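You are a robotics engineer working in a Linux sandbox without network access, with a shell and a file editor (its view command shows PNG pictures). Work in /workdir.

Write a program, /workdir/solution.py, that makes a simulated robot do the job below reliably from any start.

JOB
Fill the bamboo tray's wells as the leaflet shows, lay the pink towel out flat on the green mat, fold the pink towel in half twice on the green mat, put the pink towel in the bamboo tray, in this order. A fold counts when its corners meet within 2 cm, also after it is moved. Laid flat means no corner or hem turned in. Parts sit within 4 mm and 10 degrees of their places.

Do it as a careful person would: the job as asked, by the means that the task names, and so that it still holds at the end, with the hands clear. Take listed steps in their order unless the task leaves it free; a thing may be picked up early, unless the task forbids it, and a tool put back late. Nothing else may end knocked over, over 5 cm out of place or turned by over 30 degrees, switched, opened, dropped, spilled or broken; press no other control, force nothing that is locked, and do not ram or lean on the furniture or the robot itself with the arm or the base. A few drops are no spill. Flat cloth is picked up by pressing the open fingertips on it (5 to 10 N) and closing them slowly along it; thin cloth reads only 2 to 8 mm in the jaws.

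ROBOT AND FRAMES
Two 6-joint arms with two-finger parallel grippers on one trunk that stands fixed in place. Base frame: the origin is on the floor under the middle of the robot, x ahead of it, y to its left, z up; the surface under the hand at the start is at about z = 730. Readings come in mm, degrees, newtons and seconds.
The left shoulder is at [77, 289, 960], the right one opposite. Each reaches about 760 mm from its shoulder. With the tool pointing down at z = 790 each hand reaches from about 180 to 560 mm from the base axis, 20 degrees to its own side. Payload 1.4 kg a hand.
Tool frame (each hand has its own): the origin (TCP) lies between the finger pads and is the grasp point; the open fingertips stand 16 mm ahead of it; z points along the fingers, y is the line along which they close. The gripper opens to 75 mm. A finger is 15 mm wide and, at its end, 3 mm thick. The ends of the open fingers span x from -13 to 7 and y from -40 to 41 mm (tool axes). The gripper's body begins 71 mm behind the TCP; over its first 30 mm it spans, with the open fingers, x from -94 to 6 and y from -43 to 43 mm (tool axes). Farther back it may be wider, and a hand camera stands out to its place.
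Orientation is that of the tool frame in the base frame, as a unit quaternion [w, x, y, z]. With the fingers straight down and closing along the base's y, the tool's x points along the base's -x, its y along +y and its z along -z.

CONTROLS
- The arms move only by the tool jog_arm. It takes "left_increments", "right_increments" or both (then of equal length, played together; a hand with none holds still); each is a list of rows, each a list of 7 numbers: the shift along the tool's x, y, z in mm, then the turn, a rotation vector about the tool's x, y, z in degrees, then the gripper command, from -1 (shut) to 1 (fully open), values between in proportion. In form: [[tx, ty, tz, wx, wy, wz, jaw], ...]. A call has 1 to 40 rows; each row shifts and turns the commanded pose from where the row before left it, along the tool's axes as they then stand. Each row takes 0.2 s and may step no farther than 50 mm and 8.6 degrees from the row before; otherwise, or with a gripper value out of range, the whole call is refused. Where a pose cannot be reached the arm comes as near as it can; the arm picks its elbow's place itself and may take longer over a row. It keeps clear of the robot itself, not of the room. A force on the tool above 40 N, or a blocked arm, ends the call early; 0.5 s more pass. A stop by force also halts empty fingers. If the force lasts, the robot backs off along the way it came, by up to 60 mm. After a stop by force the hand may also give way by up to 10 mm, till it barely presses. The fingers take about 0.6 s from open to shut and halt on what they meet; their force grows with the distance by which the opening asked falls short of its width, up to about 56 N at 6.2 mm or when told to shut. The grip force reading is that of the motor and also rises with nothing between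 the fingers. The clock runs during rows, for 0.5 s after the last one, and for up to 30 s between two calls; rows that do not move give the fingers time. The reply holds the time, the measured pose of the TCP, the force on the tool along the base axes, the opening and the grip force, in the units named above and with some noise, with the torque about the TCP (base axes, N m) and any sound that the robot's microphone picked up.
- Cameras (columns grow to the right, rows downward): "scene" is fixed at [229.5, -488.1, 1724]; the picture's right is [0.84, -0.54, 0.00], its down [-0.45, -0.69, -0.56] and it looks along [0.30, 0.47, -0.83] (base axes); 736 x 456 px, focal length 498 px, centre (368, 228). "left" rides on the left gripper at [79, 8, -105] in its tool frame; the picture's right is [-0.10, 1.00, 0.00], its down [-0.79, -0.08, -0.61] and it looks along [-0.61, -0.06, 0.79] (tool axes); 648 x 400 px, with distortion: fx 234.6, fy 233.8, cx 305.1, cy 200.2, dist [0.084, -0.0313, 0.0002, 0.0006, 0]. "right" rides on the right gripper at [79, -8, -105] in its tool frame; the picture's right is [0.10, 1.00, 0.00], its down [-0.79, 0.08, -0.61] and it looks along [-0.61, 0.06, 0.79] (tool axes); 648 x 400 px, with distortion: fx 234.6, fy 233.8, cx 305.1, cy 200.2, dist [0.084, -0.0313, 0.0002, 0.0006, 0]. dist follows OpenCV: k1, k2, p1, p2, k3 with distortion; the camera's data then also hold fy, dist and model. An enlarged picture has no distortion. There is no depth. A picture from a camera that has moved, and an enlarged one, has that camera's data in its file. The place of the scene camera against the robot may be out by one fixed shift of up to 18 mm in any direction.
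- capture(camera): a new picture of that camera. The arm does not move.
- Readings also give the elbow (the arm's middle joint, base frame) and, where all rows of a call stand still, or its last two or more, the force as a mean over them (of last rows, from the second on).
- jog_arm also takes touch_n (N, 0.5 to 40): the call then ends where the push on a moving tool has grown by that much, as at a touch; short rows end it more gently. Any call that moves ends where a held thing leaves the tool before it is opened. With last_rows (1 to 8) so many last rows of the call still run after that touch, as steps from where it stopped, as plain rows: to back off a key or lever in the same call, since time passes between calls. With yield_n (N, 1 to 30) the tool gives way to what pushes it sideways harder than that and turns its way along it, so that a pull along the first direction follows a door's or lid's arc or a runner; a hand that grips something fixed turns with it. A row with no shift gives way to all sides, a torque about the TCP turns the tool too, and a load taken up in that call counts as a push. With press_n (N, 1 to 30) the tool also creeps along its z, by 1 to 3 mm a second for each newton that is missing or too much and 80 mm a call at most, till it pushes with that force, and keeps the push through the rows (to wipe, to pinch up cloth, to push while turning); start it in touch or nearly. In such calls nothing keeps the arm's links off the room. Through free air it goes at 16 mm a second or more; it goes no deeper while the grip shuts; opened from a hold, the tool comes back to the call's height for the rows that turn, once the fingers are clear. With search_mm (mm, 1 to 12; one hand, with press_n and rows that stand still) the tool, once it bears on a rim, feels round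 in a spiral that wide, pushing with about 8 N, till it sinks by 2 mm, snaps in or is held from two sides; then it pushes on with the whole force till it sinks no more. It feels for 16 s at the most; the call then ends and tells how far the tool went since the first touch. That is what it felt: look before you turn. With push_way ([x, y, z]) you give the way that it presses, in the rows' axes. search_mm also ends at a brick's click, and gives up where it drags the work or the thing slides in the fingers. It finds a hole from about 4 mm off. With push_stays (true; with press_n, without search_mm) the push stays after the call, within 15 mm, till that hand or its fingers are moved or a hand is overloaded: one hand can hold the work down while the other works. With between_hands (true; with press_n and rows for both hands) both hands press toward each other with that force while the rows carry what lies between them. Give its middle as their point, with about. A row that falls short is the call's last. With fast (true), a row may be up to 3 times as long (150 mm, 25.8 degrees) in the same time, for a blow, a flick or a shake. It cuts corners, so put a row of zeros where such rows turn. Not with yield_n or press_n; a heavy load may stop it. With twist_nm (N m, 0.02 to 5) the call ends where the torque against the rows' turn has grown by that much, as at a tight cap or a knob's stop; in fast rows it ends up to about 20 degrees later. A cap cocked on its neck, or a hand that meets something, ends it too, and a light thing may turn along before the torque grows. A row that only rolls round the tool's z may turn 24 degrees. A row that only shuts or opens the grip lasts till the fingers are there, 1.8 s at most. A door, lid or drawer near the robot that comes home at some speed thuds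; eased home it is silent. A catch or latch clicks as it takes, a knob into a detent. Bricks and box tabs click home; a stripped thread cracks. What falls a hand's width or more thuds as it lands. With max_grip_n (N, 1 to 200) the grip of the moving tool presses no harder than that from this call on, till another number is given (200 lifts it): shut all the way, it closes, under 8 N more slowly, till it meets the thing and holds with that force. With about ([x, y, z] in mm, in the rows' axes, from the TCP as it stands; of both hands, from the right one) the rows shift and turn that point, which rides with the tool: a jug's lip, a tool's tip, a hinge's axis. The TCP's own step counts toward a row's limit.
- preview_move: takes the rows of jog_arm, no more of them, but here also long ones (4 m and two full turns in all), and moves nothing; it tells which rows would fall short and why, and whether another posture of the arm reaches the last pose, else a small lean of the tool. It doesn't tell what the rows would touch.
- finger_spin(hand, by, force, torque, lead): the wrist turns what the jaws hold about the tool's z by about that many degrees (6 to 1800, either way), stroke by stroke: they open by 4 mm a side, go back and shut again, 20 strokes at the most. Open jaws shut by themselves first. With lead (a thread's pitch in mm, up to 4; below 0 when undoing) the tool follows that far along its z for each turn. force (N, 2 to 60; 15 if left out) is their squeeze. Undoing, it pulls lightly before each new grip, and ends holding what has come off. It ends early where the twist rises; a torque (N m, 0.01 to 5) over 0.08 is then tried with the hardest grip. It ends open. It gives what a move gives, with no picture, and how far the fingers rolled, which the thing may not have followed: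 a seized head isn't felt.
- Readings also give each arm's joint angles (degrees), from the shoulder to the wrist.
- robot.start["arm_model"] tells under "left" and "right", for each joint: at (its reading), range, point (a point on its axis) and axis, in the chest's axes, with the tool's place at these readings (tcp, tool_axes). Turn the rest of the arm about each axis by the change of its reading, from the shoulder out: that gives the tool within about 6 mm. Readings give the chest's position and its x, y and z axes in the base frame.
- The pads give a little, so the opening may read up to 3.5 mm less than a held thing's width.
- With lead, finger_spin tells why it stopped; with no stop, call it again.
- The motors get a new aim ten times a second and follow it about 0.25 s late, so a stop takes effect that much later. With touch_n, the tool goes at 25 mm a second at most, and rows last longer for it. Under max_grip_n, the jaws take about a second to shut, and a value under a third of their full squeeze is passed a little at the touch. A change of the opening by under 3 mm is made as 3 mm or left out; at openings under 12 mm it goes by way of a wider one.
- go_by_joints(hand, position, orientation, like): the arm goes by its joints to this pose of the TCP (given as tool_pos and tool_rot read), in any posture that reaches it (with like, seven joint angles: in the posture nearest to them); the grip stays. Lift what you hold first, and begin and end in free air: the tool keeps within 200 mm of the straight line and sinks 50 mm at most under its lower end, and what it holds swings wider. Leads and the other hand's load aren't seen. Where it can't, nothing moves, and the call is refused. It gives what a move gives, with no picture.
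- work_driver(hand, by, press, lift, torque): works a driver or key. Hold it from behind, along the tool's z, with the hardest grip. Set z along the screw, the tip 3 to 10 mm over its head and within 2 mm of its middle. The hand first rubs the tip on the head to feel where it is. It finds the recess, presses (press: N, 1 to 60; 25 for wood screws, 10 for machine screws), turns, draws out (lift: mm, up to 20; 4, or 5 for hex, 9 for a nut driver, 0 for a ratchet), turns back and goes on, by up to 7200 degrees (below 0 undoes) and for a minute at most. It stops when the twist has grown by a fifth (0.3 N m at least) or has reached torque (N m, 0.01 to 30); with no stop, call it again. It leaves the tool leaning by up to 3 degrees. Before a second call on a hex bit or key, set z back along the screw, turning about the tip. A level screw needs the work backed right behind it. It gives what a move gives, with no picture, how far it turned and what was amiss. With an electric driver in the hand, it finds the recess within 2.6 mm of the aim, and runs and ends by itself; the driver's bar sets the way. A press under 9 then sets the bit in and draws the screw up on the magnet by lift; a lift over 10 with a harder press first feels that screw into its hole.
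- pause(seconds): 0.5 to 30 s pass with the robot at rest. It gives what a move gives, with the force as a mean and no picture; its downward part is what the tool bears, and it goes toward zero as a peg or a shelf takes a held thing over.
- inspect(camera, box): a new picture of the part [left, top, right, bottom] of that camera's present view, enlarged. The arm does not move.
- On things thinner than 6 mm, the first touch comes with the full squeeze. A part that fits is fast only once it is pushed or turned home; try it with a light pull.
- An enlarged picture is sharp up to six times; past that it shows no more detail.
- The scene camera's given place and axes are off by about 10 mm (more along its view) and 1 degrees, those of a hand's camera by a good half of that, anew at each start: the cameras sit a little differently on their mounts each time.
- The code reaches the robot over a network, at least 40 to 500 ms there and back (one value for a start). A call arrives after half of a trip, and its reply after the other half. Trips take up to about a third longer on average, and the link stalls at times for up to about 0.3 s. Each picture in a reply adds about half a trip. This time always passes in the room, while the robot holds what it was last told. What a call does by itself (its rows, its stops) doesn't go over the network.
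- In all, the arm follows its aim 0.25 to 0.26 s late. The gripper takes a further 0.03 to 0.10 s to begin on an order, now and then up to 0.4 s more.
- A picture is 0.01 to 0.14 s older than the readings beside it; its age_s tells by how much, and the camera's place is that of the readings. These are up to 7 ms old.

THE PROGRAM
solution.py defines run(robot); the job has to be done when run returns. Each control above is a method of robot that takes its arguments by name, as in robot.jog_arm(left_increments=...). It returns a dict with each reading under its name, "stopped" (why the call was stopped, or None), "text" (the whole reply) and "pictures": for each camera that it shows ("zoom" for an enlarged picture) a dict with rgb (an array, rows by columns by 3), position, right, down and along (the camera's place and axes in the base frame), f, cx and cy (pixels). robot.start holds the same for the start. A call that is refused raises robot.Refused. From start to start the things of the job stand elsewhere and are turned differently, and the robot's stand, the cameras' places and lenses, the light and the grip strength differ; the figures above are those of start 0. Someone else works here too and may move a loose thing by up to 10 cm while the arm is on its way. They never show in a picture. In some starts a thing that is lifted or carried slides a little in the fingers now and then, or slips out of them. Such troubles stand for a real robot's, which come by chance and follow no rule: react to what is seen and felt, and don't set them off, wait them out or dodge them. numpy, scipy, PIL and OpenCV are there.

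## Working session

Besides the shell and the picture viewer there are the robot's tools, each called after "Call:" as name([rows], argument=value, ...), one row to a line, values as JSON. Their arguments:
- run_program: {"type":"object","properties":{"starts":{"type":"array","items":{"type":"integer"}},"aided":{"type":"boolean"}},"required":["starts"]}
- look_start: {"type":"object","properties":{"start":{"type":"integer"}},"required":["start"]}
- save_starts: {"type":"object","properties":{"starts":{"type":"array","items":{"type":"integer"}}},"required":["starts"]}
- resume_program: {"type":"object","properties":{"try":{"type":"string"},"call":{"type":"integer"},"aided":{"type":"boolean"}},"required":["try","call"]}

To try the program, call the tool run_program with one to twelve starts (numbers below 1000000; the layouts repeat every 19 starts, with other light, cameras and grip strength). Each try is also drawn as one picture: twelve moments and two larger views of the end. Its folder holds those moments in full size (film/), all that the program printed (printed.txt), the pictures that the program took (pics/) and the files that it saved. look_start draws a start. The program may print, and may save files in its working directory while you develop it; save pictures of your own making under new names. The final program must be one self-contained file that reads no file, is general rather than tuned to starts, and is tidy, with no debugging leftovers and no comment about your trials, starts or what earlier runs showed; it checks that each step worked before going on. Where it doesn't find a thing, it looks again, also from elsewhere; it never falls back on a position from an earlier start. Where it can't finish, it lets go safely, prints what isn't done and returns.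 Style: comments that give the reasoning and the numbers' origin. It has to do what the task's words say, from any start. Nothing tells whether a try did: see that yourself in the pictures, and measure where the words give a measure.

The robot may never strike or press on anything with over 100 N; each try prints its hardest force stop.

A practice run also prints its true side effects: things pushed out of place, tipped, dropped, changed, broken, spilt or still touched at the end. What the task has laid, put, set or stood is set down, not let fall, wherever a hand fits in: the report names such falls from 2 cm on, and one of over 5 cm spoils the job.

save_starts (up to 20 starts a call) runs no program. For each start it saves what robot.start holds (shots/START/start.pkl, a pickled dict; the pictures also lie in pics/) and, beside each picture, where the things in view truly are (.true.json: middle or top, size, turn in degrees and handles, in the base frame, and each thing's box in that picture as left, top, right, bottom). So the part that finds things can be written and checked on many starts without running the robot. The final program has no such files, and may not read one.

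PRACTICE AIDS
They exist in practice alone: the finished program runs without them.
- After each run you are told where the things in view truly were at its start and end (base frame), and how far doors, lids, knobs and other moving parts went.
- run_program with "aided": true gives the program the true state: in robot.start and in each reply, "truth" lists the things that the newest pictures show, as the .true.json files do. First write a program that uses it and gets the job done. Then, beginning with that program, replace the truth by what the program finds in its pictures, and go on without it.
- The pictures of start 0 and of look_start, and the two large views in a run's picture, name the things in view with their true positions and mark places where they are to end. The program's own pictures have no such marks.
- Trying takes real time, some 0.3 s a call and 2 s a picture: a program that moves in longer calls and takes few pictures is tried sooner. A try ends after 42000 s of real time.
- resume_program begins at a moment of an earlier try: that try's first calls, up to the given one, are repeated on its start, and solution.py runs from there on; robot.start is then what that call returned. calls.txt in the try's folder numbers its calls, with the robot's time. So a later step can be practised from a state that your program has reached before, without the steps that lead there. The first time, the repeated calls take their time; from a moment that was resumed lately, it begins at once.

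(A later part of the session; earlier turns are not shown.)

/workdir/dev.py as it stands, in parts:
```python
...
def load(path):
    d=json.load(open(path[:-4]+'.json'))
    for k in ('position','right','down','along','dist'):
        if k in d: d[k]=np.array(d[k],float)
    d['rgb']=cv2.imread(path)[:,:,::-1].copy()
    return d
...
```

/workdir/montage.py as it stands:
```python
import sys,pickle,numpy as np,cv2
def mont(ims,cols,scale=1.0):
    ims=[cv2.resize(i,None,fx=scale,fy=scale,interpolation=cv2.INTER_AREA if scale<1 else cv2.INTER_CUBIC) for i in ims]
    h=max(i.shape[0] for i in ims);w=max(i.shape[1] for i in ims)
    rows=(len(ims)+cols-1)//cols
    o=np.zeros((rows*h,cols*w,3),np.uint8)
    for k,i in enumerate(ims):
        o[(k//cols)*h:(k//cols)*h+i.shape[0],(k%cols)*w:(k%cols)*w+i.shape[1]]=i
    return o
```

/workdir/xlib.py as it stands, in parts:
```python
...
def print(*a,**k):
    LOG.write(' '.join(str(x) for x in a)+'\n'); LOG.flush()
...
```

```bash
cd /workdir; cat kv.py; cat devhead.py; for f in runs/101_*; do echo -n "$f "; grep "'max_grip_n': 25" $f/log.txt | head -4 | sed -E 's/.* ([lr]) \[[-0-9.]+, [-0-9.]+, ([0-9.]+)\].* (w[0-9.]+).*/\1 \2 \3/' | tr '\n' '|'; echo; done
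```

```text
"""kept.pkl viewer: kv.py run [sel] [cols] [width]; sel = tag names or indices (comma list, a:b ranges)"""
import sys,pickle,glob,numpy as np,cv2
import lib
from montage import mont
def folder(s):
    g=sorted(glob.glob('/workdir/runs/*'+s)) if not s[0].isdigit() or '_' not in s else sorted(glob.glob('/workdir/runs/'+s))
    return g[-1]
def kept(s):
    out=[]
    for d in pickle.load(open(folder(s)+'/kept.pkl','rb')):
        p=lib.Picture.__new__(lib.Picture); p.__dict__.update(d); p.rgb=cv2.imdecode(d['rgb'],1).astype(np.float32); out.append(p)
    return out
def u8(a): return np.ascontiguousarray(np.clip(a,0,255).astype(np.uint8))
def save(name,rgb): cv2.imwrite('/workdir/v/'+name+'.png',u8(rgb)[:,:,::-1])
def tr(p,name,key='centre'):
    for t in p.truth or []:
        if t['name']==name and key in t: return np.array(t[key])
def label(im,text):
    im=u8(im); cv2.putText(im,text,(4,16),0,0.55,(0,0,0),3); cv2.putText(im,text,(4,16),0,0.55,(255,255,0),1); return im
def select(K,sel):
    idx=[]
    for s in sel.split(','):
        if ':' in s: idx+=list(range(len(K)))[slice(*[int(x) if x else None for x in s.split(':')])]
        elif s.lstrip('-').isdigit(): idx.append(int(s)%len(K))
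        else: idx+=[i for i,p in enumerate(K) if p.tag.startswith(s)]
    return sorted(set(idx))
if __name__=='__main__':
    K=kept(sys.argv[1])
    if len(sys.argv)<3: print(' '.join(f'{i}:{p.tag}#{p.n}' for i,p in enumerate(K))); sys.exit()
    idx=select(K,sys.argv[2]); cols=int(sys.argv[3]) if len(sys.argv)>3 else 3; w=int(sys.argv[4]) if len(sys.argv)>4 else 500
    save('a',mont([label(cv2.resize(K[i].rgb,None,fx=w/K[i].rgb.shape[1],fy=w/K[i].rgb.shape[1],interpolation=cv2.INTER_AREA),f'{i} {K[i].tag} #{K[i].n}') for i in idx],cols))
import pickle as _pk, time as _time, os as _os, traceback as _tb, copy as _copy
import numpy as _np
_np.set_printoptions(suppress=True, linewidth=200, precision=1)
_LOG=open('log.txt','w'); _KEPT=[]; _STATES={}; _D={'n':0,'t':0,'truth':None,'rig':None,'t0':_time.time()}
def note(*a):
    _LOG.write(f"#{_D['n']} {_D['t']:.0f}s "+' '.join(str(round(x,1)) if isinstance(x,float) else str(x) for x in a)+'\n'); _LOG.flush()
def keep(tag,picture,**extra):
    d={k:v for k,v in picture.__dict__.items() if k!='rgb'}
    d.update(extra); d.update(tag=tag,n=_D['n'],truth=_D['truth'],rgb=picture.rgb.round().astype('uint8'))
    import cv2
    d['rgb']=cv2.imencode('.png',d['rgb'])[1]
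    if _D['rig'] is not None: d['state']=_D['rig'].calibration.state.copy()
    _KEPT.append(d)
def truth(name,key='centre'):
    for t in _D['truth'] or []:
        if t['name']==name and key in t: return _np.array(t[key])
class Proxy:
    def __init__(s,robot): s._r=robot; s.start=robot.start; s.Refused=robot.Refused; _D['truth']=robot.start.get('truth')
    def __getattr__(s,name):
        f=getattr(s._r,name)
        def call(**k):
            if _D['rig'] is not None:
                _STATES[_D['n']]=_copy.deepcopy({a:b for a,b in _D['rig'].__dict__.items() if a not in('robot','reply','calibration')}|{'cal':_D['rig'].calibration.__dict__})
            _D['n']+=1; r=f(**k); _D['t']=r.get('t',_D['t'])
            if r.get('truth'):
                old={(t['name'],'centre' in t):t for t in _D['truth'] or []}; old.update({(t['name'],'centre' in t):t for t in r['truth']}); _D['truth']=list(old.values())
            if name not in('capture','inspect'):
                extra=[l[:170] for l in r['text'].split('\n') if not l.startswith(('left_','right_','chest','t:','right joints','left joints'))]
                hs=[h for h in('left','right') if h+'_increments' in k]
                note('  jog',len(k.get(hs[0]+'_increments')) if hs else name,{a:b for a,b in k.items() if 'incr' not in a} or '',*[f"{h[0]} {r[h+'_tool_pos']} F{r[h+'_ft_force']} w{r[h+'_width']} g{r[h+'_gripper_force']}" for h in hs],extra or '')
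            return r
        return call
def scene(rig,tag='scene',P=None,rad=300):
    if P is None: d=rig.robot.capture(camera='scene')['pictures']['scene']; rig.scene0={k:v for k,v in d.items() if k!='rgb'}
    else:
        c=rig.scene0; dd=_np.array(P,float)-c['position']; z=dd@c['along']; u=c['cx']+c['f']*(dd@c['right'])/z; v=c['cy']+c['f']*(dd@c['down'])/z; r=c['f']*rad/z
        u=min(max(u,20),716); v=min(max(v,20),436)
        d=rig.robot.inspect(camera='scene',box=[int(x) for x in(max(0,u-r),max(0,v-r*.62),min(736,u+r),min(456,v+r*.62))])['pictures']['zoom']
    keep(tag,Picture(d))
def make_rig(robot,resume=None):
    robot=Proxy(robot)
    if resume is None:
        rig=Rig(robot); rig.scene0={k:v for k,v in robot.start['pictures']['scene'].items() if k!='rgb'}
    else:
        st=_pk.load(open(f'/workdir/runs/{resume[0]}/states.pkl','rb'))[resume[1]]
        rig=Rig.__new__(Rig); rig.calibration=Calibration.__new__(Calibration); rig.calibration.__dict__.update(st.pop('cal')); rig.__dict__.update(st); rig.robot=robot; _D['n']=resume[1]
        rig._read(robot.start); rig.aim=dict(rig.joints)
    _D['rig']=rig; return rig
def finish():
    if _D['rig'] is not None: _STATES[_D['n']]=_copy.deepcopy({a:b for a,b in _D['rig'].__dict__.items() if a not in('robot','reply','calibration')}|{'cal':_D['rig'].calibration.__dict__})
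    note('real time',_time.time()-_D['t0']); _pk.dump(_KEPT,open('kept.pkl','wb')); _pk.dump(_STATES,open('states.pkl','wb'))
runs/101_start38 r 793.3 w15.6|r 794.9 w15.7|r 794.9 w15.9|r 793.3 w15.7|
runs/101_start39 r 795.1 w15.6|r 796.3 w15.6|r 795.6 w15.6|r 795.8 w15.6|
runs/101_start40 r 794.7 w15.8|r 795.3 w15.8|r 794.5 w15.8|r 793.6 w15.8|
runs/101_start41 r 795.1 w15.6|r 792.8 w15.6|r 794.8 w16.0|r 794.2 w15.6|
runs/101_start42 r 784.3 w26.7|r 782.5 w27.9|r 777.9 w29.4|r 779.3 w9.9|
runs/101_start43 r 793.7 w15.6|r 796.3 w15.6|r 794.8 w15.8|r 796.6 w15.6|
runs/101_start44 r 793.6 w16.0|r 793.6 w15.6|r 793.4 w15.6|r 793.3 w15.6|
runs/101_start45 
runs/101_start46 r 792.3 w15.7|r 794.4 w15.7|r 796.0 w15.7|r 793.7 w15.7|
runs/101_start47 r 796.7 w15.6|r 798.3 w15.7|r 798.1 w15.7|r 797.5 w15.8|
runs/101_start48 r 794.0 w15.7|r 794.4 w15.7|r 796.8 w15.7|r 795.3 w15.7|
runs/101_start49 r 794.4 w15.8|r 793.8 w15.8|r 796.0 w15.8|r 797.4 w15.8|
```

```bash
cd /workdir; cat p2_see.py
```

```text
# ---------------------------------------------------------------------------------------------
# Pictures and colours
# ---------------------------------------------------------------------------------------------

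# Hulls in tool axes that hold a shut finger and the gripper's body as its own camera sees them.
FINGER_HULL = np.array([(8, -2, 18), (8, 6, 18), (-13, 6, 18), (8, -3, -71), (-94, -3, -71),
                        (8, 35, -60), (-40, 43, -60)], float)
BODY_HULL = np.array([(x, y, z) for x in (-94, 12) for y in (-62, 62) for z in (-62, -100)], float)


class Picture:
    """A picture, with the best known place and axes (right, down, along) of its camera."""

    def __init__(self, data, hand=None):
        self.rgb = cv2.GaussianBlur(np.asarray(data["rgb"], np.float32), (0, 0), 0.6)
        self.focal = vec(data["f"], data.get("fy", data["f"]))
        self.centre = vec(data["cx"], data["cy"])
        self.dist = data.get("dist")
        u, _, vt = np.linalg.svd(np.stack([data["right"], data["down"], data["along"]], 1))
        self.place, self.axes = vec(*data["position"]), u @ vt
        self.hand = hand
        self.size = vec(self.rgb.shape[1], self.rgb.shape[0])

    def project(self, points):
        """Pixels of the points; what is behind or far beside the camera lands off the picture."""
        local = (points - self.place) @ self.axes
        xy = local[..., :2] / np.maximum(local[..., 2:], 1e-3)
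        if self.dist is not None:
            k1, k2 = self.dist[:2]
            r2 = np.minimum((xy**2).sum(-1, keepdims=True), 2.9)  # the polynomial folds beyond
            xy = xy * (1 + k1 * r2 + k2 * r2**2)
        return np.clip(xy * self.focal + self.centre, -1e4, 1e4)

    def rays(self, pixels):
        xy = seen = (np.asarray(pixels, float) - self.centre) / self.focal
        if self.dist is not None:
            k1, k2 = self.dist[:2]
            for _ in range(8):
                r2 = np.minimum((xy**2).sum(-1, keepdims=True), 2.9)
                xy = seen / (1 + k1 * r2 + k2 * r2**2)
        return unit(xy @ self.axes[:, :2].T + self.axes[:, 2])

    def on_level(self, pixels, z):
        """Where the pixels' rays meet the height z."""
        rays = self.rays(pixels)
        return self.place + rays * (z - self.place[2]) / np.minimum(rays[..., 2:], -1e-3)

    def holds(self, pixels, margin=2):
        return ((pixels > margin) & (pixels < self.size - 1 - margin)).all(-1)

    def sample(self, pixels):
        """Colours at an array of pixels (two leading axes); black off the picture."""
        pixels = pixels.astype(np.float32)
        return cv2.remap(self.rgb, pixels[..., 0], pixels[..., 1], cv2.INTER_LINEAR)

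    def colours(self, points):
        return self.sample(self.project(points))

    def hand_mask(self, opening):
        """The pixels that the hand's own fingers and body may cover at this opening."""
        mask = np.zeros(self.rgb.shape[:2], np.uint8)
        finger = FINGER_HULL + Y * opening / 2
        for hull in (finger, finger * (1, -1, 1), BODY_HULL):
            pixels = self.project(self.tool[0] + hull @ self.tool[1].T)
            cv2.fillConvexPoly(mask, cv2.convexHull(np.int32(pixels.round())), 1)
        return mask > 0


def chroma(rgb):
    """ln(R/G), ln(B/G) and brightness. The ratios hardly change with the light: about
    (-0.3, -0.07) on the mat, (0.25, -0.5) on bamboo, (0.4, 0.13) on the towel and (0, -0.06) on
    the table, each give or take 0.08. The 6 added tames the grain in dark places."""
    rgb = rgb + 6
    return np.log(rgb[..., 0] / rgb[..., 1]), np.log(rgb[..., 2] / rgb[..., 1]), rgb.max(-1)


def is_mat(rgb):
    red, blue, light = chroma(rgb)
    return ramp(red, -0.07, -0.16) * ramp(blue, 0.25, 0.12) * ramp(light, 22, 40)


def is_wood(rgb):
    red, blue, light = chroma(rgb)
    return ramp(red, 0.03, 0.12) * ramp(blue, -0.2, -0.32) * ramp(light, 18, 32)


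def is_pale(rgb):
    red, blue, light = chroma(rgb)
    return ramp(abs(red), 0.16, 0.1) * ramp(abs(blue + 0.07), 0.25, 0.17) * ramp(light, 60, 95)


def is_pink(rgb):
    red, blue, light = chroma(rgb)
    return (ramp(red, 0.08, 0.18) * ramp(blue, -0.14, -0.05) * ramp(red - blue, -0.08, 0.02)
            * ramp(light, 22, 36))


def gain(brighter, darker):
    return brighter.sum(-1) / (darker.sum(-1) + 1)


def mat_border(inside, outside):
    return is_mat(inside) * is_pale(outside) * ramp(gain(outside, inside), 1.05, 1.25)


def is_woody(rgb):
    """A laxer is_wood for places known to be on the tray, whose varnish may glare."""
    red, blue, light = chroma(rgb)
    return ramp(red - blue, 0.16, 0.26) * ramp(blue, -0.08, -0.15) * ramp(light, 18, 32)


def tray_border(inside, outside):
    return is_woody(inside) * np.maximum(is_mat(outside), is_pale(outside) * (1 - is_woody(outside)))


def well_border(inside, outside):
    return (is_woody(outside) * ramp(gain(outside, inside), 1.12, 1.4)
            * ramp(chroma(inside)[1], -0.05, -0.2))


def find_borders(picture, pixels, normals, reach, border):
    """Searches along each outward normal, `reach` pixels either way, for the sharpest step whose
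    two sides suit `border`. Gives which were found and how far out, to a part of a pixel."""
    steps = np.arange(-math.ceil(reach.max()) - 4, math.ceil(reach.max()) + 4.1, 0.5)
    line = picture.sample(pixels[:, None] + normals[:, None] * steps[None, :, None])
    inside, outside = (line[:, 2:-14] + line[:, 4:-12]) / 2, (line[:, 14:-2] + line[:, 12:-4]) / 2
    steps = steps[8:-8]
    suits = border(inside, outside) * (abs(steps) <= reach[:, None])
    slope = ((line[:, 9:-7] - line[:, 7:-9]) * unit(outside - inside)).sum(-1)
    score = suits * np.maximum(slope, 0) * (1 - 0.3 * abs(steps) / reach[:, None])
    best, rows = np.clip(score.argmax(1), 1, len(steps) - 2), np.arange(len(pixels))
    before, peak, after = (slope[rows, best + k] for k in (-1, 0, 1))
    shift = np.clip(0.5 * (before - after) / np.minimum(before - 2 * peak + after, -1e-6), -1, 1)
    return (suits[rows, best] > 0.4) & (score[rows, best] > 0), steps[best] + 0.5 * shift


def outline_normals(picture, outline):
    """Pixels and outward unit normals of outline rows (point, tangent, inward direction)."""
    pixels = picture.project(outline[:, 0])
    tangent = picture.project(outline[:, 0] + outline[:, 1]) - pixels
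    inward = picture.project(outline[:, 0] + outline[:, 2]) - pixels
    normals = unit(tangent[:, ::-1] * (-1, 1))
    return pixels, normals * np.where((normals * inward).sum(1) > 0, -1, 1)[:, None]


class Plan:
    """A grid on the table. Rows run along x and columns along y."""

    def __init__(self, low, high, cell):
        self.low, self.cell = vec(*low[:2]), cell
        xs, ys = (np.arange(low[k], high[k], cell) for k in (0, 1))
        self.xy = np.stack(np.meshgrid(xs, ys, indexing="ij"), -1)

    def points(self, z):
        return np.concatenate([self.xy, np.full(self.xy.shape[:2] + (1,), z)], -1)

    def view(self, picture, z):
        return picture.colours(self.points(z))

    def share(self, pictures, z, tests):
        """For each colour test, its share of the votes that all the tests get in a cell. The
        robot's own black parts pass no test, so what they hide counts for nothing."""
        views = [self.view(picture, z) for picture in pictures]
        votes = [sum(test(view) for view in views) for test in tests]
        return [(v / np.maximum(sum(votes), 1)).astype(np.float32) for v in votes]

    def best_placement(self, layers, radius, yaws):
        """The (x, y, yaw) at which a pattern fits best, and its score in square millimetres.
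        `layers` pairs a map with a function of (u, v) that weighs it around that place."""
        offsets = np.arange(-(radius // self.cell), radius // self.cell + 1) * self.cell
        dx, dy = np.meshgrid(offsets, offsets, indexing="ij")
        best = (None, -np.inf)
        for yaw in yaws:
            c, s, _ = toward(yaw)
            u, v = c * dx + s * dy, c * dy - s * dx
            score = sum(cv2.filter2D(layer, -1, weight(u, v).astype(np.float32),
                                     borderType=cv2.BORDER_CONSTANT) for layer, weight in layers)
            cell = np.unravel_index(score.argmax(), score.shape)
            if score[cell] * self.cell**2 > best[1]:
                best = (vec(*self.xy[cell], yaw), score[cell] * self.cell**2)
        return best


def in_box(u, v, half_u, half_v):
    return 1.0 * ((abs(u) <= half_u) & (abs(v) <= half_v))


# ---------------------------------------------------------------------------------------------
# The mat and the tray, as measured in enlarged pictures. The tray's frame has u along the row of
# wells, from the first to the square one, and v from its middle toward the wells.
# ---------------------------------------------------------------------------------------------

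MAT_HALF = (300.0, 440.0)
TRAY_HALF = (100.0, 165.0)
TRAY_FLOOR_Z, TRAY_RIM_Z, RACK_Z = 735.0, 749.0, 755.5  # the rack is the strip with the wells
WELL_FLOOR_Z = 738.0
RACK_FROM_V, WELL_V = 107.0, 136.0
WELL_U = (-77.5, -37.5, 2.5, 42.5, 80.7)
WELL_RADIUS, SQUARE_WELL_HALF = 16.8, 13.5
LEAFLET_HALF = 210.0


def straight(start, end, inward, spacing):
    start, end = vec(*start), vec(*end)
    count = max(2, int(length(end - start) / spacing))
    points = start + (end - start) * (np.arange(count)[:, None] + 0.5) / count
    return np.stack(np.broadcast_arrays(points, unit(end - start), vec(*inward)), 1)


def circle(centre, radius, count):
    out = np.array([toward(a) for a in np.arange(count) * 360 / count])
    return np.stack([centre + radius * out, np.cross(Z, out), -out], 1)


def mat_outline():
    u, v = MAT_HALF
    return np.vstack([straight((s * u, -v, MAT_Z), (s * u, v, MAT_Z), -s * X, 10) for s in (-1, 1)]
                     + [straight((-u, s * v, MAT_Z), (u, s * v, MAT_Z), -s * Y, 10)
                        for s in (-1, 1)])


def tray_outline(eye):
    """From outside a wall its foot bounds the tray in the picture, from inside its top does."""
    u, v = TRAY_HALF
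    parts = []
    for s in (-1, 1):
        rim, rack = (MAT_Z, MAT_Z) if s * eye[0] > u else (TRAY_RIM_Z, RACK_Z)
        parts += [straight((s * u, -v + 2, rim), (s * u, RACK_FROM_V - 12, rim), -s * X, 8),
                  straight((s * u, RACK_FROM_V + 2, rack), (s * u, v - 2, rack), -s * X, 5)]
        z = MAT_Z if s * eye[1] > v else RACK_Z if s > 0 else TRAY_RIM_Z
        parts.append(straight((2 - u, s * v, z), (u - 2, s * v, z), -s * Y, 6))
    return np.vstack(parts)


def wells_outline(numbers):
    rims = [circle(vec(u, WELL_V, RACK_Z), WELL_RADIUS, 20) for u in WELL_U[:4]]
    middles = vec(WELL_U[4], WELL_V, RACK_Z) + SQUARE_WELL_HALF * np.array([X, -X, Y, -Y])
    rims.append(np.vstack([straight(middle - 11 * along, middle + 11 * along, inward, 4) for
                           middle, along, inward in zip(middles, (Y, Y, X, X), (-X, X, -Y, Y))]))
    return np.array(rims)[sorted(numbers)].reshape(-1, 3, 3)


def placed(outline, pose):
    moved = outline @ turn(Z * pose[2]).T
    moved[:, 0, :2] += pose[:2]
    return moved


TABLE = Plan((60, -800), (1000, 800), 5)  # all that the arms could reach, and the mat beyond it


def largest_part(mask):
    labels, count = ndimage.label(mask)
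    return labels == 1 + np.bincount(labels[mask] - 1).argmax() if count else mask


def find_mat(pictures, yaws):
    """The rectangle that holds all the green and has bare table just outside. Dark floor is
    grainy and may pass for green here and there, so specks are opened away."""
    mat, pale, _, _ = TABLE.share(pictures, MAT_Z, (is_mat, is_pale, is_wood, is_pink))
    green = ndimage.binary_opening(mat > 0.6, np.ones((3, 3))).astype(np.float32)
    half_u, half_v = MAT_HALF

    def within(u, v):
        return in_box(u, v, half_u, half_v)

    def around(u, v):
        return in_box(u, v, half_u + 20, half_v + 20) - within(u, v)

    def edge(u, v):
        return within(u, v) - in_box(u, v, half_u - 20, half_v - 20)

    return TABLE.best_placement([(green, within), (pale, around), (mat, edge)], 550, yaws)[0]


def find_tray(pictures):
    """The tray's rectangle: bamboo within, mat or table around. Which end has the wells is
    left open."""
    mat, pale, wood, _ = TABLE.share(pictures, 742, (is_mat, is_pale, is_wood, is_pink))
    half_u, half_v = TRAY_HALF

    def within(u, v):
        return in_box(u, v, half_u, half_v)

    def around(u, v):
        return in_box(u, v, half_u + 30, half_v + 30) - within(u, v)

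    pose, score = TABLE.best_placement(
        [(wood - mat - 0.5 * pale, within), (mat + 0.5 * pale - wood, around)],
        240, range(0, 180, 3))
    return pose if score > 0.45 * 4 * half_u * half_v else None


def find_leaflet(pictures):
    """The foot of the standing leaflet: mat before it, and beyond it (+u) paper instead."""
    mat, pale, wood, _ = TABLE.share(pictures, MAT_Z, (is_mat, is_pale, is_wood, is_pink))
    green = cv2.morphologyEx(mat, cv2.MORPH_CLOSE, np.ones((3, 3)))
    before_far_edge = ndimage.binary_fill_holes(cv2.dilate(green, np.ones((1, 110))) > 0.5)
    paper = (pale + 0.3 * wood - mat) * before_far_edge
    pose, score = TABLE.best_placement(
        [(green, lambda u, v: in_box(u + 17.5, v, 15, LEAFLET_HALF)),
         (paper.astype(np.float32), lambda u, v: in_box(u - 17.5, v, 15, LEAFLET_HALF))],
        230, range(-40, 41, 2))
    return pose if score > 0.5 * 120 * LEAFLET_HALF else None


def find_fingertips(pictures):
    """Pixels of the two open fingertips in pictures of one and the same part of a hand camera's
    view. The fingers stay put while the room moves, so only they are dark in all of them."""
    light = cv2.GaussianBlur(np.max([p.rgb.max(-1) for p in pictures], 0), (0, 0), 1.0)
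    finger = np.percentile(light[-40:], 15)
    labels, _ = ndimage.label(light < finger + 0.55 * (np.percentile(light[:120], 5) - finger))
    tips = []
    middle = light.shape[1] // 2
    for columns in (slice(0, middle), slice(middle, None)):
        bottom = labels[-3, columns]
        if not bottom.any():
            return None
        rows, cols = np.nonzero(labels[:, columns] == np.bincount(bottom[bottom > 0]).argmax())
        tips.append((columns.start + cols[rows < rows.min() + 4].mean(), rows.min() - 0.5))
    return np.array(tips) if min(tip[1] for tip in tips) > 5 else None


# ---------------------------------------------------------------------------------------------
# Calibration. The readings are degrees off and the cameras sit up to 2 cm off their places, so
# one Kalman filter follows these errors together with the mat and the tray. Every picture adds
# the edges it shows.
# ---------------------------------------------------------------------------------------------

class Calibration:
    # Per hand: joint offsets, the camera's shift and turn on its mount, and the joints' play at
    # the latest picture. The spreads are those that fitting many views of the mat gives.
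    SPREAD = vec(1, 1, 1, 1.2, 2, 3, 7, 7, 12, 0.6, 0.6, 0.6, 0.1, 0.12, 0.15, 0.25, 0.25, 0.25)
    FIRST = {"left": 0, "right": 18}
    MAT, TRAY = slice(36, 39), slice(39, 42)
    # The corner of an open fingertip that shows uppermost in the hand's camera, in tool axes.
    TIPS = np.array([(7.0, -39.0, 15.0), (7.0, 39.0, 15.0)])

    def __init__(self, start):
        self.state = np.zeros(42)
        self.state[self.TRAY] = (-5000, 0, 0)  # out of all pictures until it is found
        self.cov = np.diag(np.r_[self.SPREAD, self.SPREAD, np.ones(6)] ** 2)
        self.empty_wells = set(range(len(WELL_U)))  # a filled well's rim is hidden
        self.mount = {}
        for hand in HANDS:
            camera = Picture(start["pictures"][hand])
            axes = from_quaternion(start[hand + "_tool_rot"])
            self.mount[hand] = ((camera.place - start[hand + "_tool_pos"]) @ axes,
                                axes.T @ camera.axes)

    @property
    def mat(self):
        return self.state[self.MAT]

    @property
    def tray(self):
        return self.state[self.TRAY]

    def offsets(self, hand, state=None):
        mine = (self.state if state is None else state)[self.FIRST[hand]:]
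        return mine[:6] + mine[12:18]

    def camera_in_tool(self, hand, state=None):
        mine = (self.state if state is None else state)[self.FIRST[hand]:]
        place, axes = self.mount[hand]
        return place + axes @ mine[6:9], axes @ turn(mine[9:12])

    def take(self, data, hand):
        """A Picture from a hand's camera, with the joint angles that its stated place implies."""
        picture = Picture(data, hand)
        place, axes = self.mount[hand]
        tool = picture.axes @ axes.T
        picture.joints = inverse(hand, picture.place - tool @ place, tool)
        self.pose(picture)
        return picture

    def pose(self, picture, state=None):
        """Gives the picture the camera and tool pose that the state implies."""
        picture.tool = forward(picture.hand, picture.joints + self.offsets(picture.hand, state))
        place, axes = self.camera_in_tool(picture.hand, state)
        picture.place = picture.tool[0] + picture.tool[1] @ place
        picture.axes = picture.tool[1] @ axes

    def forget(self, part, spread, value=None):
        """Starts a part of the state afresh, with no ties to the rest."""
        self.cov[part, :] = self.cov[:, part] = 0
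        self.cov[part, part] = np.diag(vec(*spread) ** 2)
        if value is not None:
            self.state[part] = value

    def loosen_tray(self, distance=0.7):
        """The tray is light, so since the last picture it may have been nudged by this much."""
        self.cov[self.TRAY, self.TRAY] += np.diag((distance * vec(1, 1, 0.3)) ** 2)

    def _slopes(self, picture, state, measure):
        """A measure of the picture and its derivatives by the state."""
        first = self.FIRST[picture.hand]
        self.pose(picture, state)
        value = measure(state)
        slopes = np.zeros((len(value), len(state)))
        for k in [*range(first, first + 12), *range(36, 42)]:
            nudged = state.copy()
            nudged[k] += 0.01
            self.pose(picture, nudged)
            slopes[:, k] = (measure(nudged) - value) / 0.01
        slopes[:, first + 12:first + 18] = slopes[:, first:first + 6]
        self.pose(picture, state)
        return value, slopes

    def fit_fingertips(self, picture, tips):
        """Places the camera on its mount so that the fingertips show where they were seen."""
        def misfit(_):
            return (picture.project(picture.tool[0] + self.TIPS @ picture.tool[1].T) - tips).ravel()

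        state, prior = self.state.copy(), np.linalg.inv(self.cov)
        noise = 0.4 * picture.focal[0] / 140  # 0.4 mm at the fingertips' distance
        for _ in range(4):
            value, slopes = self._slopes(picture, state, misfit)
            cov = np.linalg.inv(prior + slopes.T @ slopes / noise**2)
            state -= cov @ (slopes.T @ value / noise**2 + prior @ (state - self.state))
        change = state - self.state
        if change @ prior @ change > 40:
            return False
        self.state, self.cov = state, cov
        return True

    def _edges(self, picture, state, widest):
        """The outline points found in the picture within `widest` pixels of where the state puts
        them: which outline each is on, how far off it is, how far it was sought, and its slopes."""
        self.pose(picture, state)
        outlines = [mat_outline(), tray_outline(from_base(state[self.TRAY], picture.place)),
                    wells_outline(self.empty_wells)]
        kinds = np.repeat(range(3), [len(o) for o in outlines])

        def rows(s):
            return np.vstack([placed(o, s[part]) for o, part
                              in zip(outlines, (self.MAT, self.TRAY, self.TRAY))])

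        now = rows(state)
        pixels, normals = outline_normals(picture, now)
        _, slopes = self._slopes(picture, state,
                                 lambda s: (picture.project(rows(s)[:, 0]) * normals).sum(1))
        spread = np.sqrt(((slopes @ self.cov) * slopes).sum(1))
        # Never more than 60 mm away, or the leaflet's foot would pass for the mat's far edge.
        limit = abs(((picture.project(now[:, 0] + 60 * now[:, 2]) - pixels) * normals).sum(1))
        reach = np.clip(np.minimum(3.5 * spread, limit), 3, widest)
        # The wells look alike, so they wait until the search cannot stray to the next one.
        usable = picture.holds(pixels, 4) & ((kinds < 2) | (widest <= 6))
        found, shift = np.zeros(len(kinds), bool), np.zeros(len(kinds))
        for kind, border in enumerate((mat_border, tray_border, well_border)):
            some = usable & (kinds == kind)
            if some.any():
                found[some], shift[some] = find_borders(picture, pixels[some], normals[some],
                                                        reach[some], border)
        return kinds[found], shift[found], reach[found], slopes[found]

    def observe(self, *pictures):
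        """Fits the outlines of the mat, the tray and the wells to whole pictures, and keeps what
        that teaches if it is plausible. Gives how many points of each outline fitted. One picture
        is fitted finely; several at once are for a start from afar, and share one play."""
        for first in {self.FIRST[picture.hand] for picture in pictures}:
            self.forget(slice(first + 12, first + 18), self.SPREAD[12:], 0)
        state, prior = self.state.copy(), np.linalg.inv(self.cov)
        single = len(pictures) == 1
        # Neighbouring points err together, hence 1.5 pixels a point though each is good to 0.2.
        noise, fit = (1.5, 1.0) if single else (5.0, 2.0)
        for widest in (45, 25, 12, 6, 3, 3) if single else (45, 45, 30, 20, 12, 6, 4):
            kinds, shift, reach, slopes = map(np.concatenate, zip(
                *[self._edges(picture, state, widest) for picture in pictures]))
            step, scale = np.zeros(len(state)), np.maximum(reach / 6, 0.6 * fit)
            for softer in (4, 2, 1, 1):  # points far off (shadows, things in front) count little
                weight = 1 / (1 + ((shift - slopes @ step) / (softer * scale)) ** 2) / noise**2
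                cov = np.linalg.inv(prior + slopes.T @ (slopes * weight[:, None]))
                step = cov @ (slopes.T @ (weight * shift) - prior @ (state - self.state))
            state += step
        fitted = np.bincount(kinds[abs(shift - slopes @ step) < fit], minlength=3)
        change = state - self.state
        note("observe", len(pictures), fitted, len(kinds), round(change @ prior @ change, 1))  # DEV
        if change @ prior @ change < (60 if single else 120) and fitted.sum() >= 0.65 * len(kinds):
            self.state, self.cov = state, (cov + cov.T) / 2
        else:
            fitted[:] = 0
        for picture in pictures:
            self.pose(picture)
        return fitted
```

```bash
cd /workdir; grep -E ' observe | fits ' runs/101_start42/log.txt | head -40 | cut -c1-150; python kv.py 101_start42 | cut -c1-600; python - <<'E'
import pickle,numpy as np
np.set_printoptions(suppress=True,linewidth=200,precision=1)
for r in ('101_start42','101_start38','101_start47'):
    st=pickle.load(open(f'/workdir/runs/{r}/states.pkl','rb'))
    for n in (20,22,24,27,30,45,60):
        s=st[n]['cal']['state']; print(r,n,s[0:12],'|',s[18:30],s[36:42])
E
```

```text
#20 14s observe 8 [667   0   0] 761 27.4
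#20 14s observe 8 [685   0   0] 762 20.7
#20 14s observe 8 [678   0   0] 761 20.0
#20 14s fits [array([500., -10.,  -6.]), array([505.,  -5.,   0.]), array([540.,   5.,   0.])] [667, 685, 678]
#20 14s observe 1 [132   0   0] 132 0.3
#20 14s observe 1 [100   0   0] 100 0.9
#20 14s observe 1 [137   0   0] 138 3.2
#20 14s observe 1 [111   0   0] 111 4.0
#20 14s observe 1 [83  0  0] 83 2.0
#20 14s observe 1 [72  0  0] 86 6.7
#20 14s observe 1 [61  0  0] 61 1.0
#20 14s observe 1 [51  0  0] 54 10.5
#20 14s observe 8 [710 355  68] 1560 6.8
#20 14s observe 8 [715 384 159] 1634 6.5
#20 14s fits [array([ 440., -245.,    6.]), array([ 440., -245., -174.])] [68, 159]
#20 14s observe 1 [134  49   1] 215 3.1
#20 14s observe 1 [101  70  51] 274 6.3
#20 14s observe 1 [138  16   0] 158 1.0
#20 14s observe 1 [95 73 88] 318 9.0
#20 14s observe 1 [84 23  0] 117 1.7
#20 14s observe 1 [51 74 20] 231 13.0
#20 14s observe 1 [61 29  0] 115 2.7
#20 14s observe 1 [36 61 65] 239 18.5
#22 23s observe 1 [52 95 90] 291 5.9
#24 28s observe 1 [61 96 94] 275 49.8
#26 34s observe 1 [ 5 48 38] 135 53.8
#29 37s observe 1 [ 0 33 24] 103 43.4
#37 47s observe 1 [49 91 87] 290 5.1
#39 52s observe 1 [59 96 99] 273 22.9
#41 58s observe 1 [ 2 54 43] 131 28.4
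#44 60s observe 1 [ 0 34 25] 105 26.7
#52 71s observe 1 [ 50 102  88] 293 3.8
#54 77s observe 1 [60 92 99] 274 17.2
#56 82s observe 1 [ 1 56 47] 124 17.6
#59 85s observe 1 [ 0 37 31] 104 18.6
#68 96s observe 1 [46 94 89] 293 8.7
#70 101s observe 1 [50 96 99] 280 15.5
#72 107s observe 1 [ 0 57 49] 115 6.3
#75 109s observe 1 [ 0 38 30] 97 10.9
#83 120s observe 1 [ 49 100  89] 292 6.3
0:survey#20 1:survey#20 2:survey#20 3:survey#20 4:survey#20 5:survey#20 6:survey#20 7:survey#20 8:look#22 9:look#24 10:look#26 11:close#27 12:look#29 13:held#32 14:look#37 15:look#39 16:look#41 17:close#42 18:look#44 19:held#47 20:look#52 21:look#54 22:look#56 23:close#57 24:look#59 25:held#63 26:look#68 27:look#70 28:look#72 29:close#73 30:look#75 31:held#78 32:look#83 33:look#85 34:look#87 35:close#88 36:look#90 37:held#94
101_start42 20 [ 1.1  0.4 -0.5  2.4 -2.3 -6.9  2.8 -0.1 -0.3 -0.2 -0.6  1.7] | [-0.8  1.3 -4.5  3.6 -2.6 -3.5 -6.  -1.  40.  -0.3 -0.1  1.9] [ 520.1   25.8    2.5  446.6 -237.6 -172.4]
101_start42 22 [ 1.1  0.4 -0.5  2.4 -2.3 -6.9  2.8 -0.1 -0.3 -0.1 -0.6  1.7] | [-0.7  1.4 -4.7  3.7 -2.5 -3.4 -6.  -0.9 39.9 -0.2 -0.1  1.9] [ 520.2   25.7    2.5  446.9 -238.6 -172.4]
101_start42 24 [ 2.   0.9 -0.9  2.4 -2.  -5.5  2.3 -0.5 -0.6 -0.3 -0.3  1.6] | [ 0.   1.4 -4.6  3.5 -2.3 -2.3 -6.3 -0.8 40.  -0.2  0.1  1.8] [ 521.3   28.6    2.3  446.3 -234.9 -172.3]
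101_start42 27 [ 1.4  0.9 -0.8  2.4 -2.  -5.6  2.3 -0.4 -0.6 -0.3 -0.4  1.6] | [-0.3 -0.2 -3.2  3.5 -2.2 -2.  -6.5 -0.5 39.6 -0.   0.3  1.8] [ 518.2   23.2    1.7  441.4 -240.2 -172.9]
101_start42 30 [ 1.4  0.9 -0.8  2.4 -2.  -5.6  2.3 -0.4 -0.6 -0.3 -0.4  1.6] | [-0.3 -0.2 -3.2  3.5 -2.2 -2.  -6.5 -0.5 39.6 -0.   0.3  1.8] [ 518.2   23.2    1.7  441.4 -240.2 -172.9]
101_start42 45 [ 1.3  1.1 -0.9  2.4 -2.  -5.3  2.1 -0.5 -0.7 -0.3 -0.3  1.6] | [-0.3 -0.9 -2.5  3.5 -2.1 -1.5 -6.7 -0.3 39.2  0.1  0.4  1.8] [ 517.    21.4    1.3  438.8 -242.5 -173.2]
101_start42 60 [ 1.   1.2 -1.   2.4 -2.  -5.1  2.1 -0.6 -0.8 -0.3 -0.3  1.6] | [-0.4 -1.7 -1.6  3.3 -2.  -1.1 -6.8 -0.1 38.7  0.1  0.5  1.7] [ 515.6   18.8    0.9  437.3 -245.6 -173.6]
101_start38 20 [-1.2 -0.4  0.1 -1.  -0.2  3.9  1.6 -4.4 -2.3 -0.9  0.1  0. ] | [ 0.3 -0.1 -0.5  0.9  2.1  0.7 -0.8  0.3 -4.  -1.   0.8 -0.1] [ 562.    59.1   -0.4  450.2 -259.5  -90.6]
101_start38 22 [-1.2 -0.4  0.1 -1.  -0.2  3.9  1.6 -4.4 -2.3 -0.9  0.1  0. ] | [ 0.3 -0.1 -0.5  0.8  2.1  0.7 -0.8  0.4 -3.9 -1.   0.8 -0.1] [ 562.1   59.2   -0.4  450.1 -259.1  -90.6]
101_start38 24 [-1.2 -0.4  0.1 -1.  -0.2  3.8  1.6 -4.4 -2.3 -0.9  0.1  0. ] | [ 0.3 -0.1 -0.6  0.9  2.1  0.7 -0.7  0.5 -3.9 -1.   0.8 -0.1] [ 562.1   59.2   -0.4  450.1 -259.5  -90.5]
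101_start38 27 [-1.2 -0.4  0.1 -1.  -0.2  3.8  1.6 -4.4 -2.3 -0.9  0.1  0. ] | [ 0.3  0.  -0.6  0.8  2.   0.6 -0.7  0.4 -3.9 -1.   0.8 -0.1] [ 562.3   59.5   -0.4  450.7 -259.5  -90.5]
101_start38 30 [-1.2 -0.4  0.1 -1.  -0.2  3.7  1.7 -4.4 -2.3 -0.9  0.1  0. ] | [ 0.2  0.1 -0.7  0.8  2.   0.5 -0.6  0.4 -3.8 -1.   0.8 -0.1] [ 562.5   59.4   -0.3  451.2 -259.7  -90.5]
101_start38 45 [-1.2 -0.4  0.1 -1.  -0.2  3.7  1.7 -4.4 -2.3 -0.9  0.1  0.1] | [ 0.2  0.1 -0.6  0.9  2.   0.4 -0.7  0.5 -3.9 -1.   0.8 -0.1] [ 562.3   59.1   -0.4  449.7 -259.7  -90.3]
101_start38 60 [-1.3 -0.4  0.1 -1.  -0.3  3.6  1.7 -4.4 -2.3 -0.9  0.1  0.1] | [ 0.  -0.  -0.5  0.8  2.   0.3 -0.6  0.5 -4.  -1.   0.7 -0.1] [ 562.2   58.5   -0.4  450.6 -260.5  -90.5]
101_start47 20 [-0.1 -0.2  0.5  3.1  0.9 -4.   3.8 -4.8 -3.6  0.   0.1  0.2] | [-0.1  0.5  0.1  3.7  0.  -6.6 -1.1  2.4  1.5  0.4  0.8 -0. ] [ 494.7    7.6   -0.3  384.4 -311.8  -90.2]
101_start47 22 [-0.2 -0.2  0.5  3.1  0.8 -4.2  3.9 -4.8 -3.5  0.   0.1  0.2] | [-0.2  0.4  0.3  3.7 -0.  -6.7 -1.1  2.4  1.3  0.4  0.8 -0.1] [ 494.5    6.8   -0.3  383.8 -312.4  -90.3]
101_start47 24 [-0.2 -0.2  0.5  3.1  0.8 -4.2  3.9 -4.8 -3.5  0.   0.1  0.2] | [-0.3  0.4  0.2  3.7 -0.1 -6.7 -1.   2.4  1.3  0.4  0.8 -0.1] [ 494.5    6.7   -0.3  383.4 -312.1  -90.5]
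101_start47 27 [-0.3 -0.2  0.5  3.1  0.8 -4.4  3.9 -4.7 -3.5  0.   0.   0.2] | [-0.6  0.5  0.1  3.8 -0.2 -7.  -0.9  2.2  1.4  0.4  0.8 -0.1] [ 494.6    6.3   -0.3  383.7 -312.3  -90.3]
101_start47 30 [-0.4 -0.1  0.5  3.1  0.8 -4.4  4.  -4.7 -3.5  0.   0.   0.2] | [-0.7  0.5  0.2  3.8 -0.3 -7.2 -0.9  2.2  1.4  0.4  0.7 -0.1] [ 494.5    5.8   -0.3  383.3 -312.9  -90.2]
101_start47 45 [-0.4 -0.2  0.5  3.1  0.8 -4.5  4.  -4.7 -3.5  0.   0.   0.2] | [-0.7  0.5  0.1  3.9 -0.3 -7.2 -0.9  2.3  1.4  0.4  0.7 -0.1] [ 494.5    5.8   -0.3  382.5 -312.9  -90.1]
101_start47 60 [-0.4 -0.2  0.5  3.1  0.8 -4.5  4.  -4.7 -3.4  0.1  0.   0.2] | [-0.8  0.5  0.   3.9 -0.3 -7.2 -0.9  2.2  1.7  0.4  0.7 -0.1] [ 494.5    5.6   -0.3  382.4 -313.7  -90.4]
```

```bash
cd /workdir; cat p1_base.py; cat runs/101_start42/printed.txt; ls runs/101_start42
```

```text
import collections
import itertools
import math

import cv2
import numpy as np
from scipy import ndimage, stats
from scipy.sparse import csgraph

# ---------------------------------------------------------------------------------------------
# Geometry. Millimetres, degrees and newtons; base frame unless a name says otherwise.
# ---------------------------------------------------------------------------------------------

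HANDS = ("left", "right")
X, Y, Z = np.eye(3)
MAT_Z = 730.0  # the table's height, from the job's text
TIP_AHEAD = 16.0  # the fingertips stand this far ahead of the TCP, from the job's text


class Trouble(Exception):
    """A step that cannot be finished; the text says why."""


def vec(*numbers):
    return np.array(numbers, float)


def length(v):
    return np.linalg.norm(v, axis=-1)


def unit(v):
    return v / (length(v)[..., None] + 1e-9)


def at_height(point, z):
    return vec(point[0], point[1], z)


def bearing(v):
    return math.degrees(math.atan2(v[1], v[0]))


def toward(angle):
    return vec(math.cos(math.radians(angle)), math.sin(math.radians(angle)), 0)


def wrap(angle, period=360.0):
    return (angle + period / 2) % period - period / 2


def ramp(x, zero, one):
    """0 at `zero`, 1 at `one`, linear between and flat outside."""
    return np.clip((x - zero) / (one - zero), 0, 1)


def turn(rotation_vector):
    return cv2.Rodrigues(np.radians(np.asarray(rotation_vector, float)))[0]


def turn_vector(rotation):
    """Inverse of turn(), for turns of less than half a circle."""
    axis = (rotation - rotation.T)[[2, 0, 1], [1, 2, 0]] / 2
    return unit(axis) * math.degrees(math.atan2(length(axis), (np.trace(rotation) - 1) / 2))


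def from_quaternion(q):
    angle = 2 * math.atan2(length(vec(*q[1:])), q[0])
    return turn(unit(vec(*q[1:])) * math.degrees(angle))


def attitude(heading, pitch=0.0, roll=0.0):
    """Tool axes with the fingers down and the hand's camera looking toward `heading`; then the
    fingertips are swung forward by `pitch` and toward the tool's +y by `roll`."""
    return turn(Z * heading) @ turn(Y * -pitch) @ turn(X * roll) @ np.diag([-1.0, 1.0, -1.0])


def leaning(rotation, way, angle):
    """`rotation` with the fingertips swung by `angle` toward the level direction `way`."""
    return turn(np.cross(unit(at_height(way, 0)), Z) * angle) @ rotation


def to_base(pose, points):
    """Points given in a flat frame (x, y, yaw) on the table, in the base frame."""
    return np.asarray(points, float) @ turn(Z * pose[2]).T + at_height(pose, 0)


def from_base(pose, points):
    return (np.asarray(points, float) - at_height(pose, 0)) @ turn(Z * pose[2])


# ---------------------------------------------------------------------------------------------
# The arms. The links are the distances between the joint points of robot.start["arm_model"].
# ---------------------------------------------------------------------------------------------

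ARM_BASE = {"left": vec(60, 300, 960), "right": vec(60, -300, 960)}
BEAM_FRONT, BEAM_TOP = 135.0, 900.0  # the beam that carries the arms
SHOULDER_OUT, UPPER_ARM, FOREARM, WRIST_LINK = 20.0, 264.0, vec(-60, 0, 245), 74.0
WRIST_TO_TCP = vec(44, 0, 166.2)
CAMERA_AT = {"left": vec(79, 8, -105), "right": vec(79, -8, -105)}
# The joints' ranges less a few degrees for the calibration offsets. The elbow is straight at 14
# degrees and is kept well short of that, where the arm would be weak along its length.
JOINT_LOW = vec(-135, -80, 26, -85, -80, -113)
JOINT_HIGH = vec(135, 110, 160, 85, 80, 113)


def forward(hand, q):
    """The TCP's place and axes at these joint angles."""
    axes = turn(Z * q[0])
    place = ARM_BASE[hand] + axes[:, 0] * SHOULDER_OUT
    for angle, link in zip(q[1:4], (Z * UPPER_ARM, FOREARM, Z * WRIST_LINK)):
        axes = axes @ turn(Y * angle)
        place = place + axes @ link
    axes = axes @ turn(X * q[4]) @ turn(Z * q[5])
    return place + axes @ WRIST_TO_TCP, axes


def inverse(hand, place, axes):
    """Joint angles for a pose, elbow up; a pose too far away gives a straight elbow."""
    wrist = place - axes @ WRIST_TO_TCP - ARM_BASE[hand]
    yaw = bearing(wrist)
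    m = turn(Z * -yaw) @ axes
    pitch = math.atan2(m[0, 2], m[2, 2]) % (2 * math.pi)
    out = math.hypot(wrist[0], wrist[1]) - SHOULDER_OUT - WRIST_LINK * math.sin(pitch)
    up = wrist[2] - WRIST_LINK * math.cos(pitch)
    forearm = math.hypot(FOREARM[0], FOREARM[2])
    bend = math.acos(max(-1, min(1, (out**2 + up**2 - UPPER_ARM**2 - forearm**2)
                                 / (2 * UPPER_ARM * forearm))))
    shoulder = math.atan2(out, up) - math.atan2(forearm * math.sin(bend),
                                                UPPER_ARM + forearm * math.cos(bend))
    elbow = bend - math.atan2(FOREARM[0], FOREARM[2])
    side, roll = math.asin(max(-1, min(1, -m[1, 2]))), math.atan2(m[1, 0], m[1, 1])
    return vec(yaw, *np.degrees([shoulder, elbow, pitch - shoulder - elbow, side, roll]))


def joint_room(q):
    """Degrees to the nearest joint limit; below zero the pose is out of reach."""
    return float(np.minimum(q - JOINT_LOW, JOINT_HIGH - q).min())


def behind_beam(points, eye):
    """Whether the beam hides the points from a camera at `eye`."""
    part = np.clip((BEAM_TOP + 5 - points[..., 2]) / (eye[2] - points[..., 2]), 0, 1)
    return points[..., 0] + part * (eye[0] - points[..., 0]) < BEAM_FRONT + 12
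Not done: the wells are not all filled, and the towel is not folded and in the tray (the base coat does not go into its well).
calls.txt
film
film.png
kept.pkl
log.txt
pics
printed.txt
solution.py
states.pkl
```

```bash
cd /workdir; ls runs/101_start42/pics | head -50 | tr '\n' ' '; head -25 runs/101_start42/calls.txt | cut -c1-120; cat runs/101_start42/pics/*zoom*.json | head -30
```

```text
000_left.json 000_left.png 000_right.json 000_right.png 000_scene.json 000_scene.png 002_left.json 002_left.png 003_zoom.json 003_zoom.png 004_right.json 004_right.png 005_zoom.json 005_zoom.png 008_left.json 008_left.png 009_zoom.json 009_zoom.png 010_right.json 010_right.png 011_zoom.json 011_zoom.png 013_left.json 013_left.png 014_zoom.json 014_zoom.png 015_right.json 015_right.png 016_zoom.json 016_zoom.png 019_left.json 019_left.png 020_zoom.json 020_zoom.png 021_right.json 021_right.png 022_zoom.json 022_zoom.png 025_right.json 025_right.png 028_left.json 028_left.png 031_right.json 031_right.png 032_zoom.json 032_zoom.png 034_right.json 034_right.png 038_zoom.json 038_zoom.png 1 2.8 s jog_arm
2 2.9 s capture
3 3.0 s inspect
4 3.1 s capture
5 3.2 s inspect
6 6.2 s jog_arm
7 6.3 s capture
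8 6.4 s inspect
9 6.5 s capture
10 6.6 s inspect
11 10.6 s jog_arm
12 10.7 s capture
13 10.8 s inspect
14 10.9 s capture
15 10.9 s inspect
16 13.8 s jog_arm
17 13.8 s capture
18 13.9 s inspect
19 14.0 s capture
20 14.1 s inspect
21 22.7 s jog_arm
22 22.7 s capture
23 28.2 s jog_arm
24 28.3 s capture
25 34.0 s jog_arm
{"position": [166.6, 218.1, 1093.1], "right": [0.0971, 0.9953, 0.0048], "down": [0.6952, -0.0713, 0.7153], "along": [0.7123, -0.0662, -0.6988], "f": 689.7, "cx": 324.5, "cy": 263.1, "age_s": 0.116}{"position": [166.3, -219.2, 1093.6], "right": [-0.0955, 0.9953, -0.0126], "down": [0.6975, 0.0759, 0.7124], "along": [0.7102, 0.0592, -0.7015], "f": 689.7, "cx": 324.5, "cy": 263.1, "age_s": 0.111}{"position": [256.8, 394.0, 1078.4], "right": [0.7873, 0.5783, 0.2142], "down": [0.2832, -0.6475, 0.7075], "along": [0.5478, -0.4963, -0.6735], "f": 689.7, "cx": 324.5, "cy": 263.1, "age_s": 0.123}{"position": [256.6, -393.7, 1077.6], "right": [-0.7872, 0.5776, -0.2159], "down": [0.2811, 0.6477, 0.7082], "along": [0.5489, 0.4969, -0.6722], "f": 689.7, "cx": 324.5, "cy": 263.1, "age_s": 0.109}{"position": [211.4, 144.3, 1052.1], "right": [-0.4608, 0.8655, -0.1964], "down": [0.5738, 0.4593, 0.6781], "along": [0.6772, 0.1998, -0.7082], "f": 689.7, "cx": 324.5, "cy": 263.1, "age_s": 0.102}{"position": [211.3, -143.6, 1051.9], "right": [0.4677, 0.8636, 0.1887], "down": [0.5702, -0.4578, 0.6821], "along": [0.6755, -0.2115, -0.7064], "f": 689.7, "cx": 324.5, "cy": 263.1, "age_s": 0.107}{"position": [274.2, 283.8, 1016.6], "right": [0.2652, 0.9642, 0.0136], "down": [0.618, -0.1807, 0.7651], "along": [0.7401, -0.1945, -0.6438], "f": 689.7, "cx": 324.5, "cy": 263.1, "age_s": 0.098}{"position": [273.3, -285.3, 1017.2], "right": [-0.2653, 0.9639, -0.0222], "down": [0.6161, 0.1872, 0.7651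], "along": [0.7416, 0.1893, -0.6435], "f": 689.7, "cx": 324.5, "cy": 263.1, "age_s": 0.114}{"position": [296.6, -273.7, 935.0], "right": [0.0815, 0.9957, -0.0439], "down": [0.7306, -0.0298, 0.6822], "along": [0.678, -0.0877, -0.7298], "f": 803.5, "cx": 341.1, "cy": 401.8, "age_s": 0.096}{"position": [294.0, -278.3, 880.6], "right": [0.0569, 0.9974, -0.0455], "down": [0.7301, -0.0105, 0.6832], "along": [0.6809, -0.0721, -0.7288], "f": 461.3, "cx": 324.2, "cy": 251.2, "age_s": 0.123}{"position": [296.9, -276.8, 932.9], "right": [0.0676, 0.9966, -0.047], "down": [0.7337, -0.0177, 0.6791], "along": [0.676, -0.0804, -0.7325], "f": 814.9, "cx": 339.7, "cy": 384.5, "age_s": 0.107}{"position": [296.7, -281.2, 879.3], "right": [0.0661, 0.9969, -0.0442], "down": [0.7301, -0.0182, 0.6832], "along": [0.6802, -0.0774, -0.7289], "f": 461.3, "cx": 324.2, "cy": 251.2, "age_s": 0.094}{"position": [303.4, -284.0, 931.5], "right": [0.0722, 0.9966, -0.0407], "down": [0.7356, -0.0256, 0.6769], "along": [0.6736, -0.0789, -0.7349], "f": 795.3, "cx": 320.9, "cy": 391.4, "age_s": 0.108}{"position": [301.0, -287.3, 874.8], "right": [0.0622, 0.9966, -0.0552], "down": [0.7318, -0.0078, 0.6815], "along": [0.6786, -0.0828, -0.7297], "f": 461.3, "cx": 324.2, "cy": 251.2, "age_s": 0.12}{"position": [305.9, -289.6, 929.6], "right": [0.0694, 0.9967, -0.0424], "down": [0.7404, -0.023, 0.6718], "along": [0.6686, -0.0782, -0.7396], "f": 800.5, "cx": 331.1, "cy": 371.1, "age_s": 0.114}{"position": [307.8, -296.4, 875.0], "right": [0.0679, 0.9966, -0.0479], "down": [0.7223, -0.016, 0.6914], "along": [0.6883, -0.0815, -0.7209], "f": 461.3, "cx": 324.2, "cy": 251.2, "age_s": 0.108}{"position": [294.9, -297.7, 930.3], "right": [0.0689, 0.9969, -0.0393], "down": [0.739, -0.0245, 0.6733], "along": [0.6702, -0.0754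, -0.7383], "f": 800.5, "cx": 317.6, "cy": 377.7, "age_s": 0.107}{"position": [294.5, -299.9, 876.2], "right": [0.0693, 0.9964, -0.0487], "down": [0.7369, -0.0182, 0.6758], "along": [0.6725, -0.0827, -0.7355], "f": 461.3, "cx": 324.2, "cy": 251.2, "age_s": 0.124}
```

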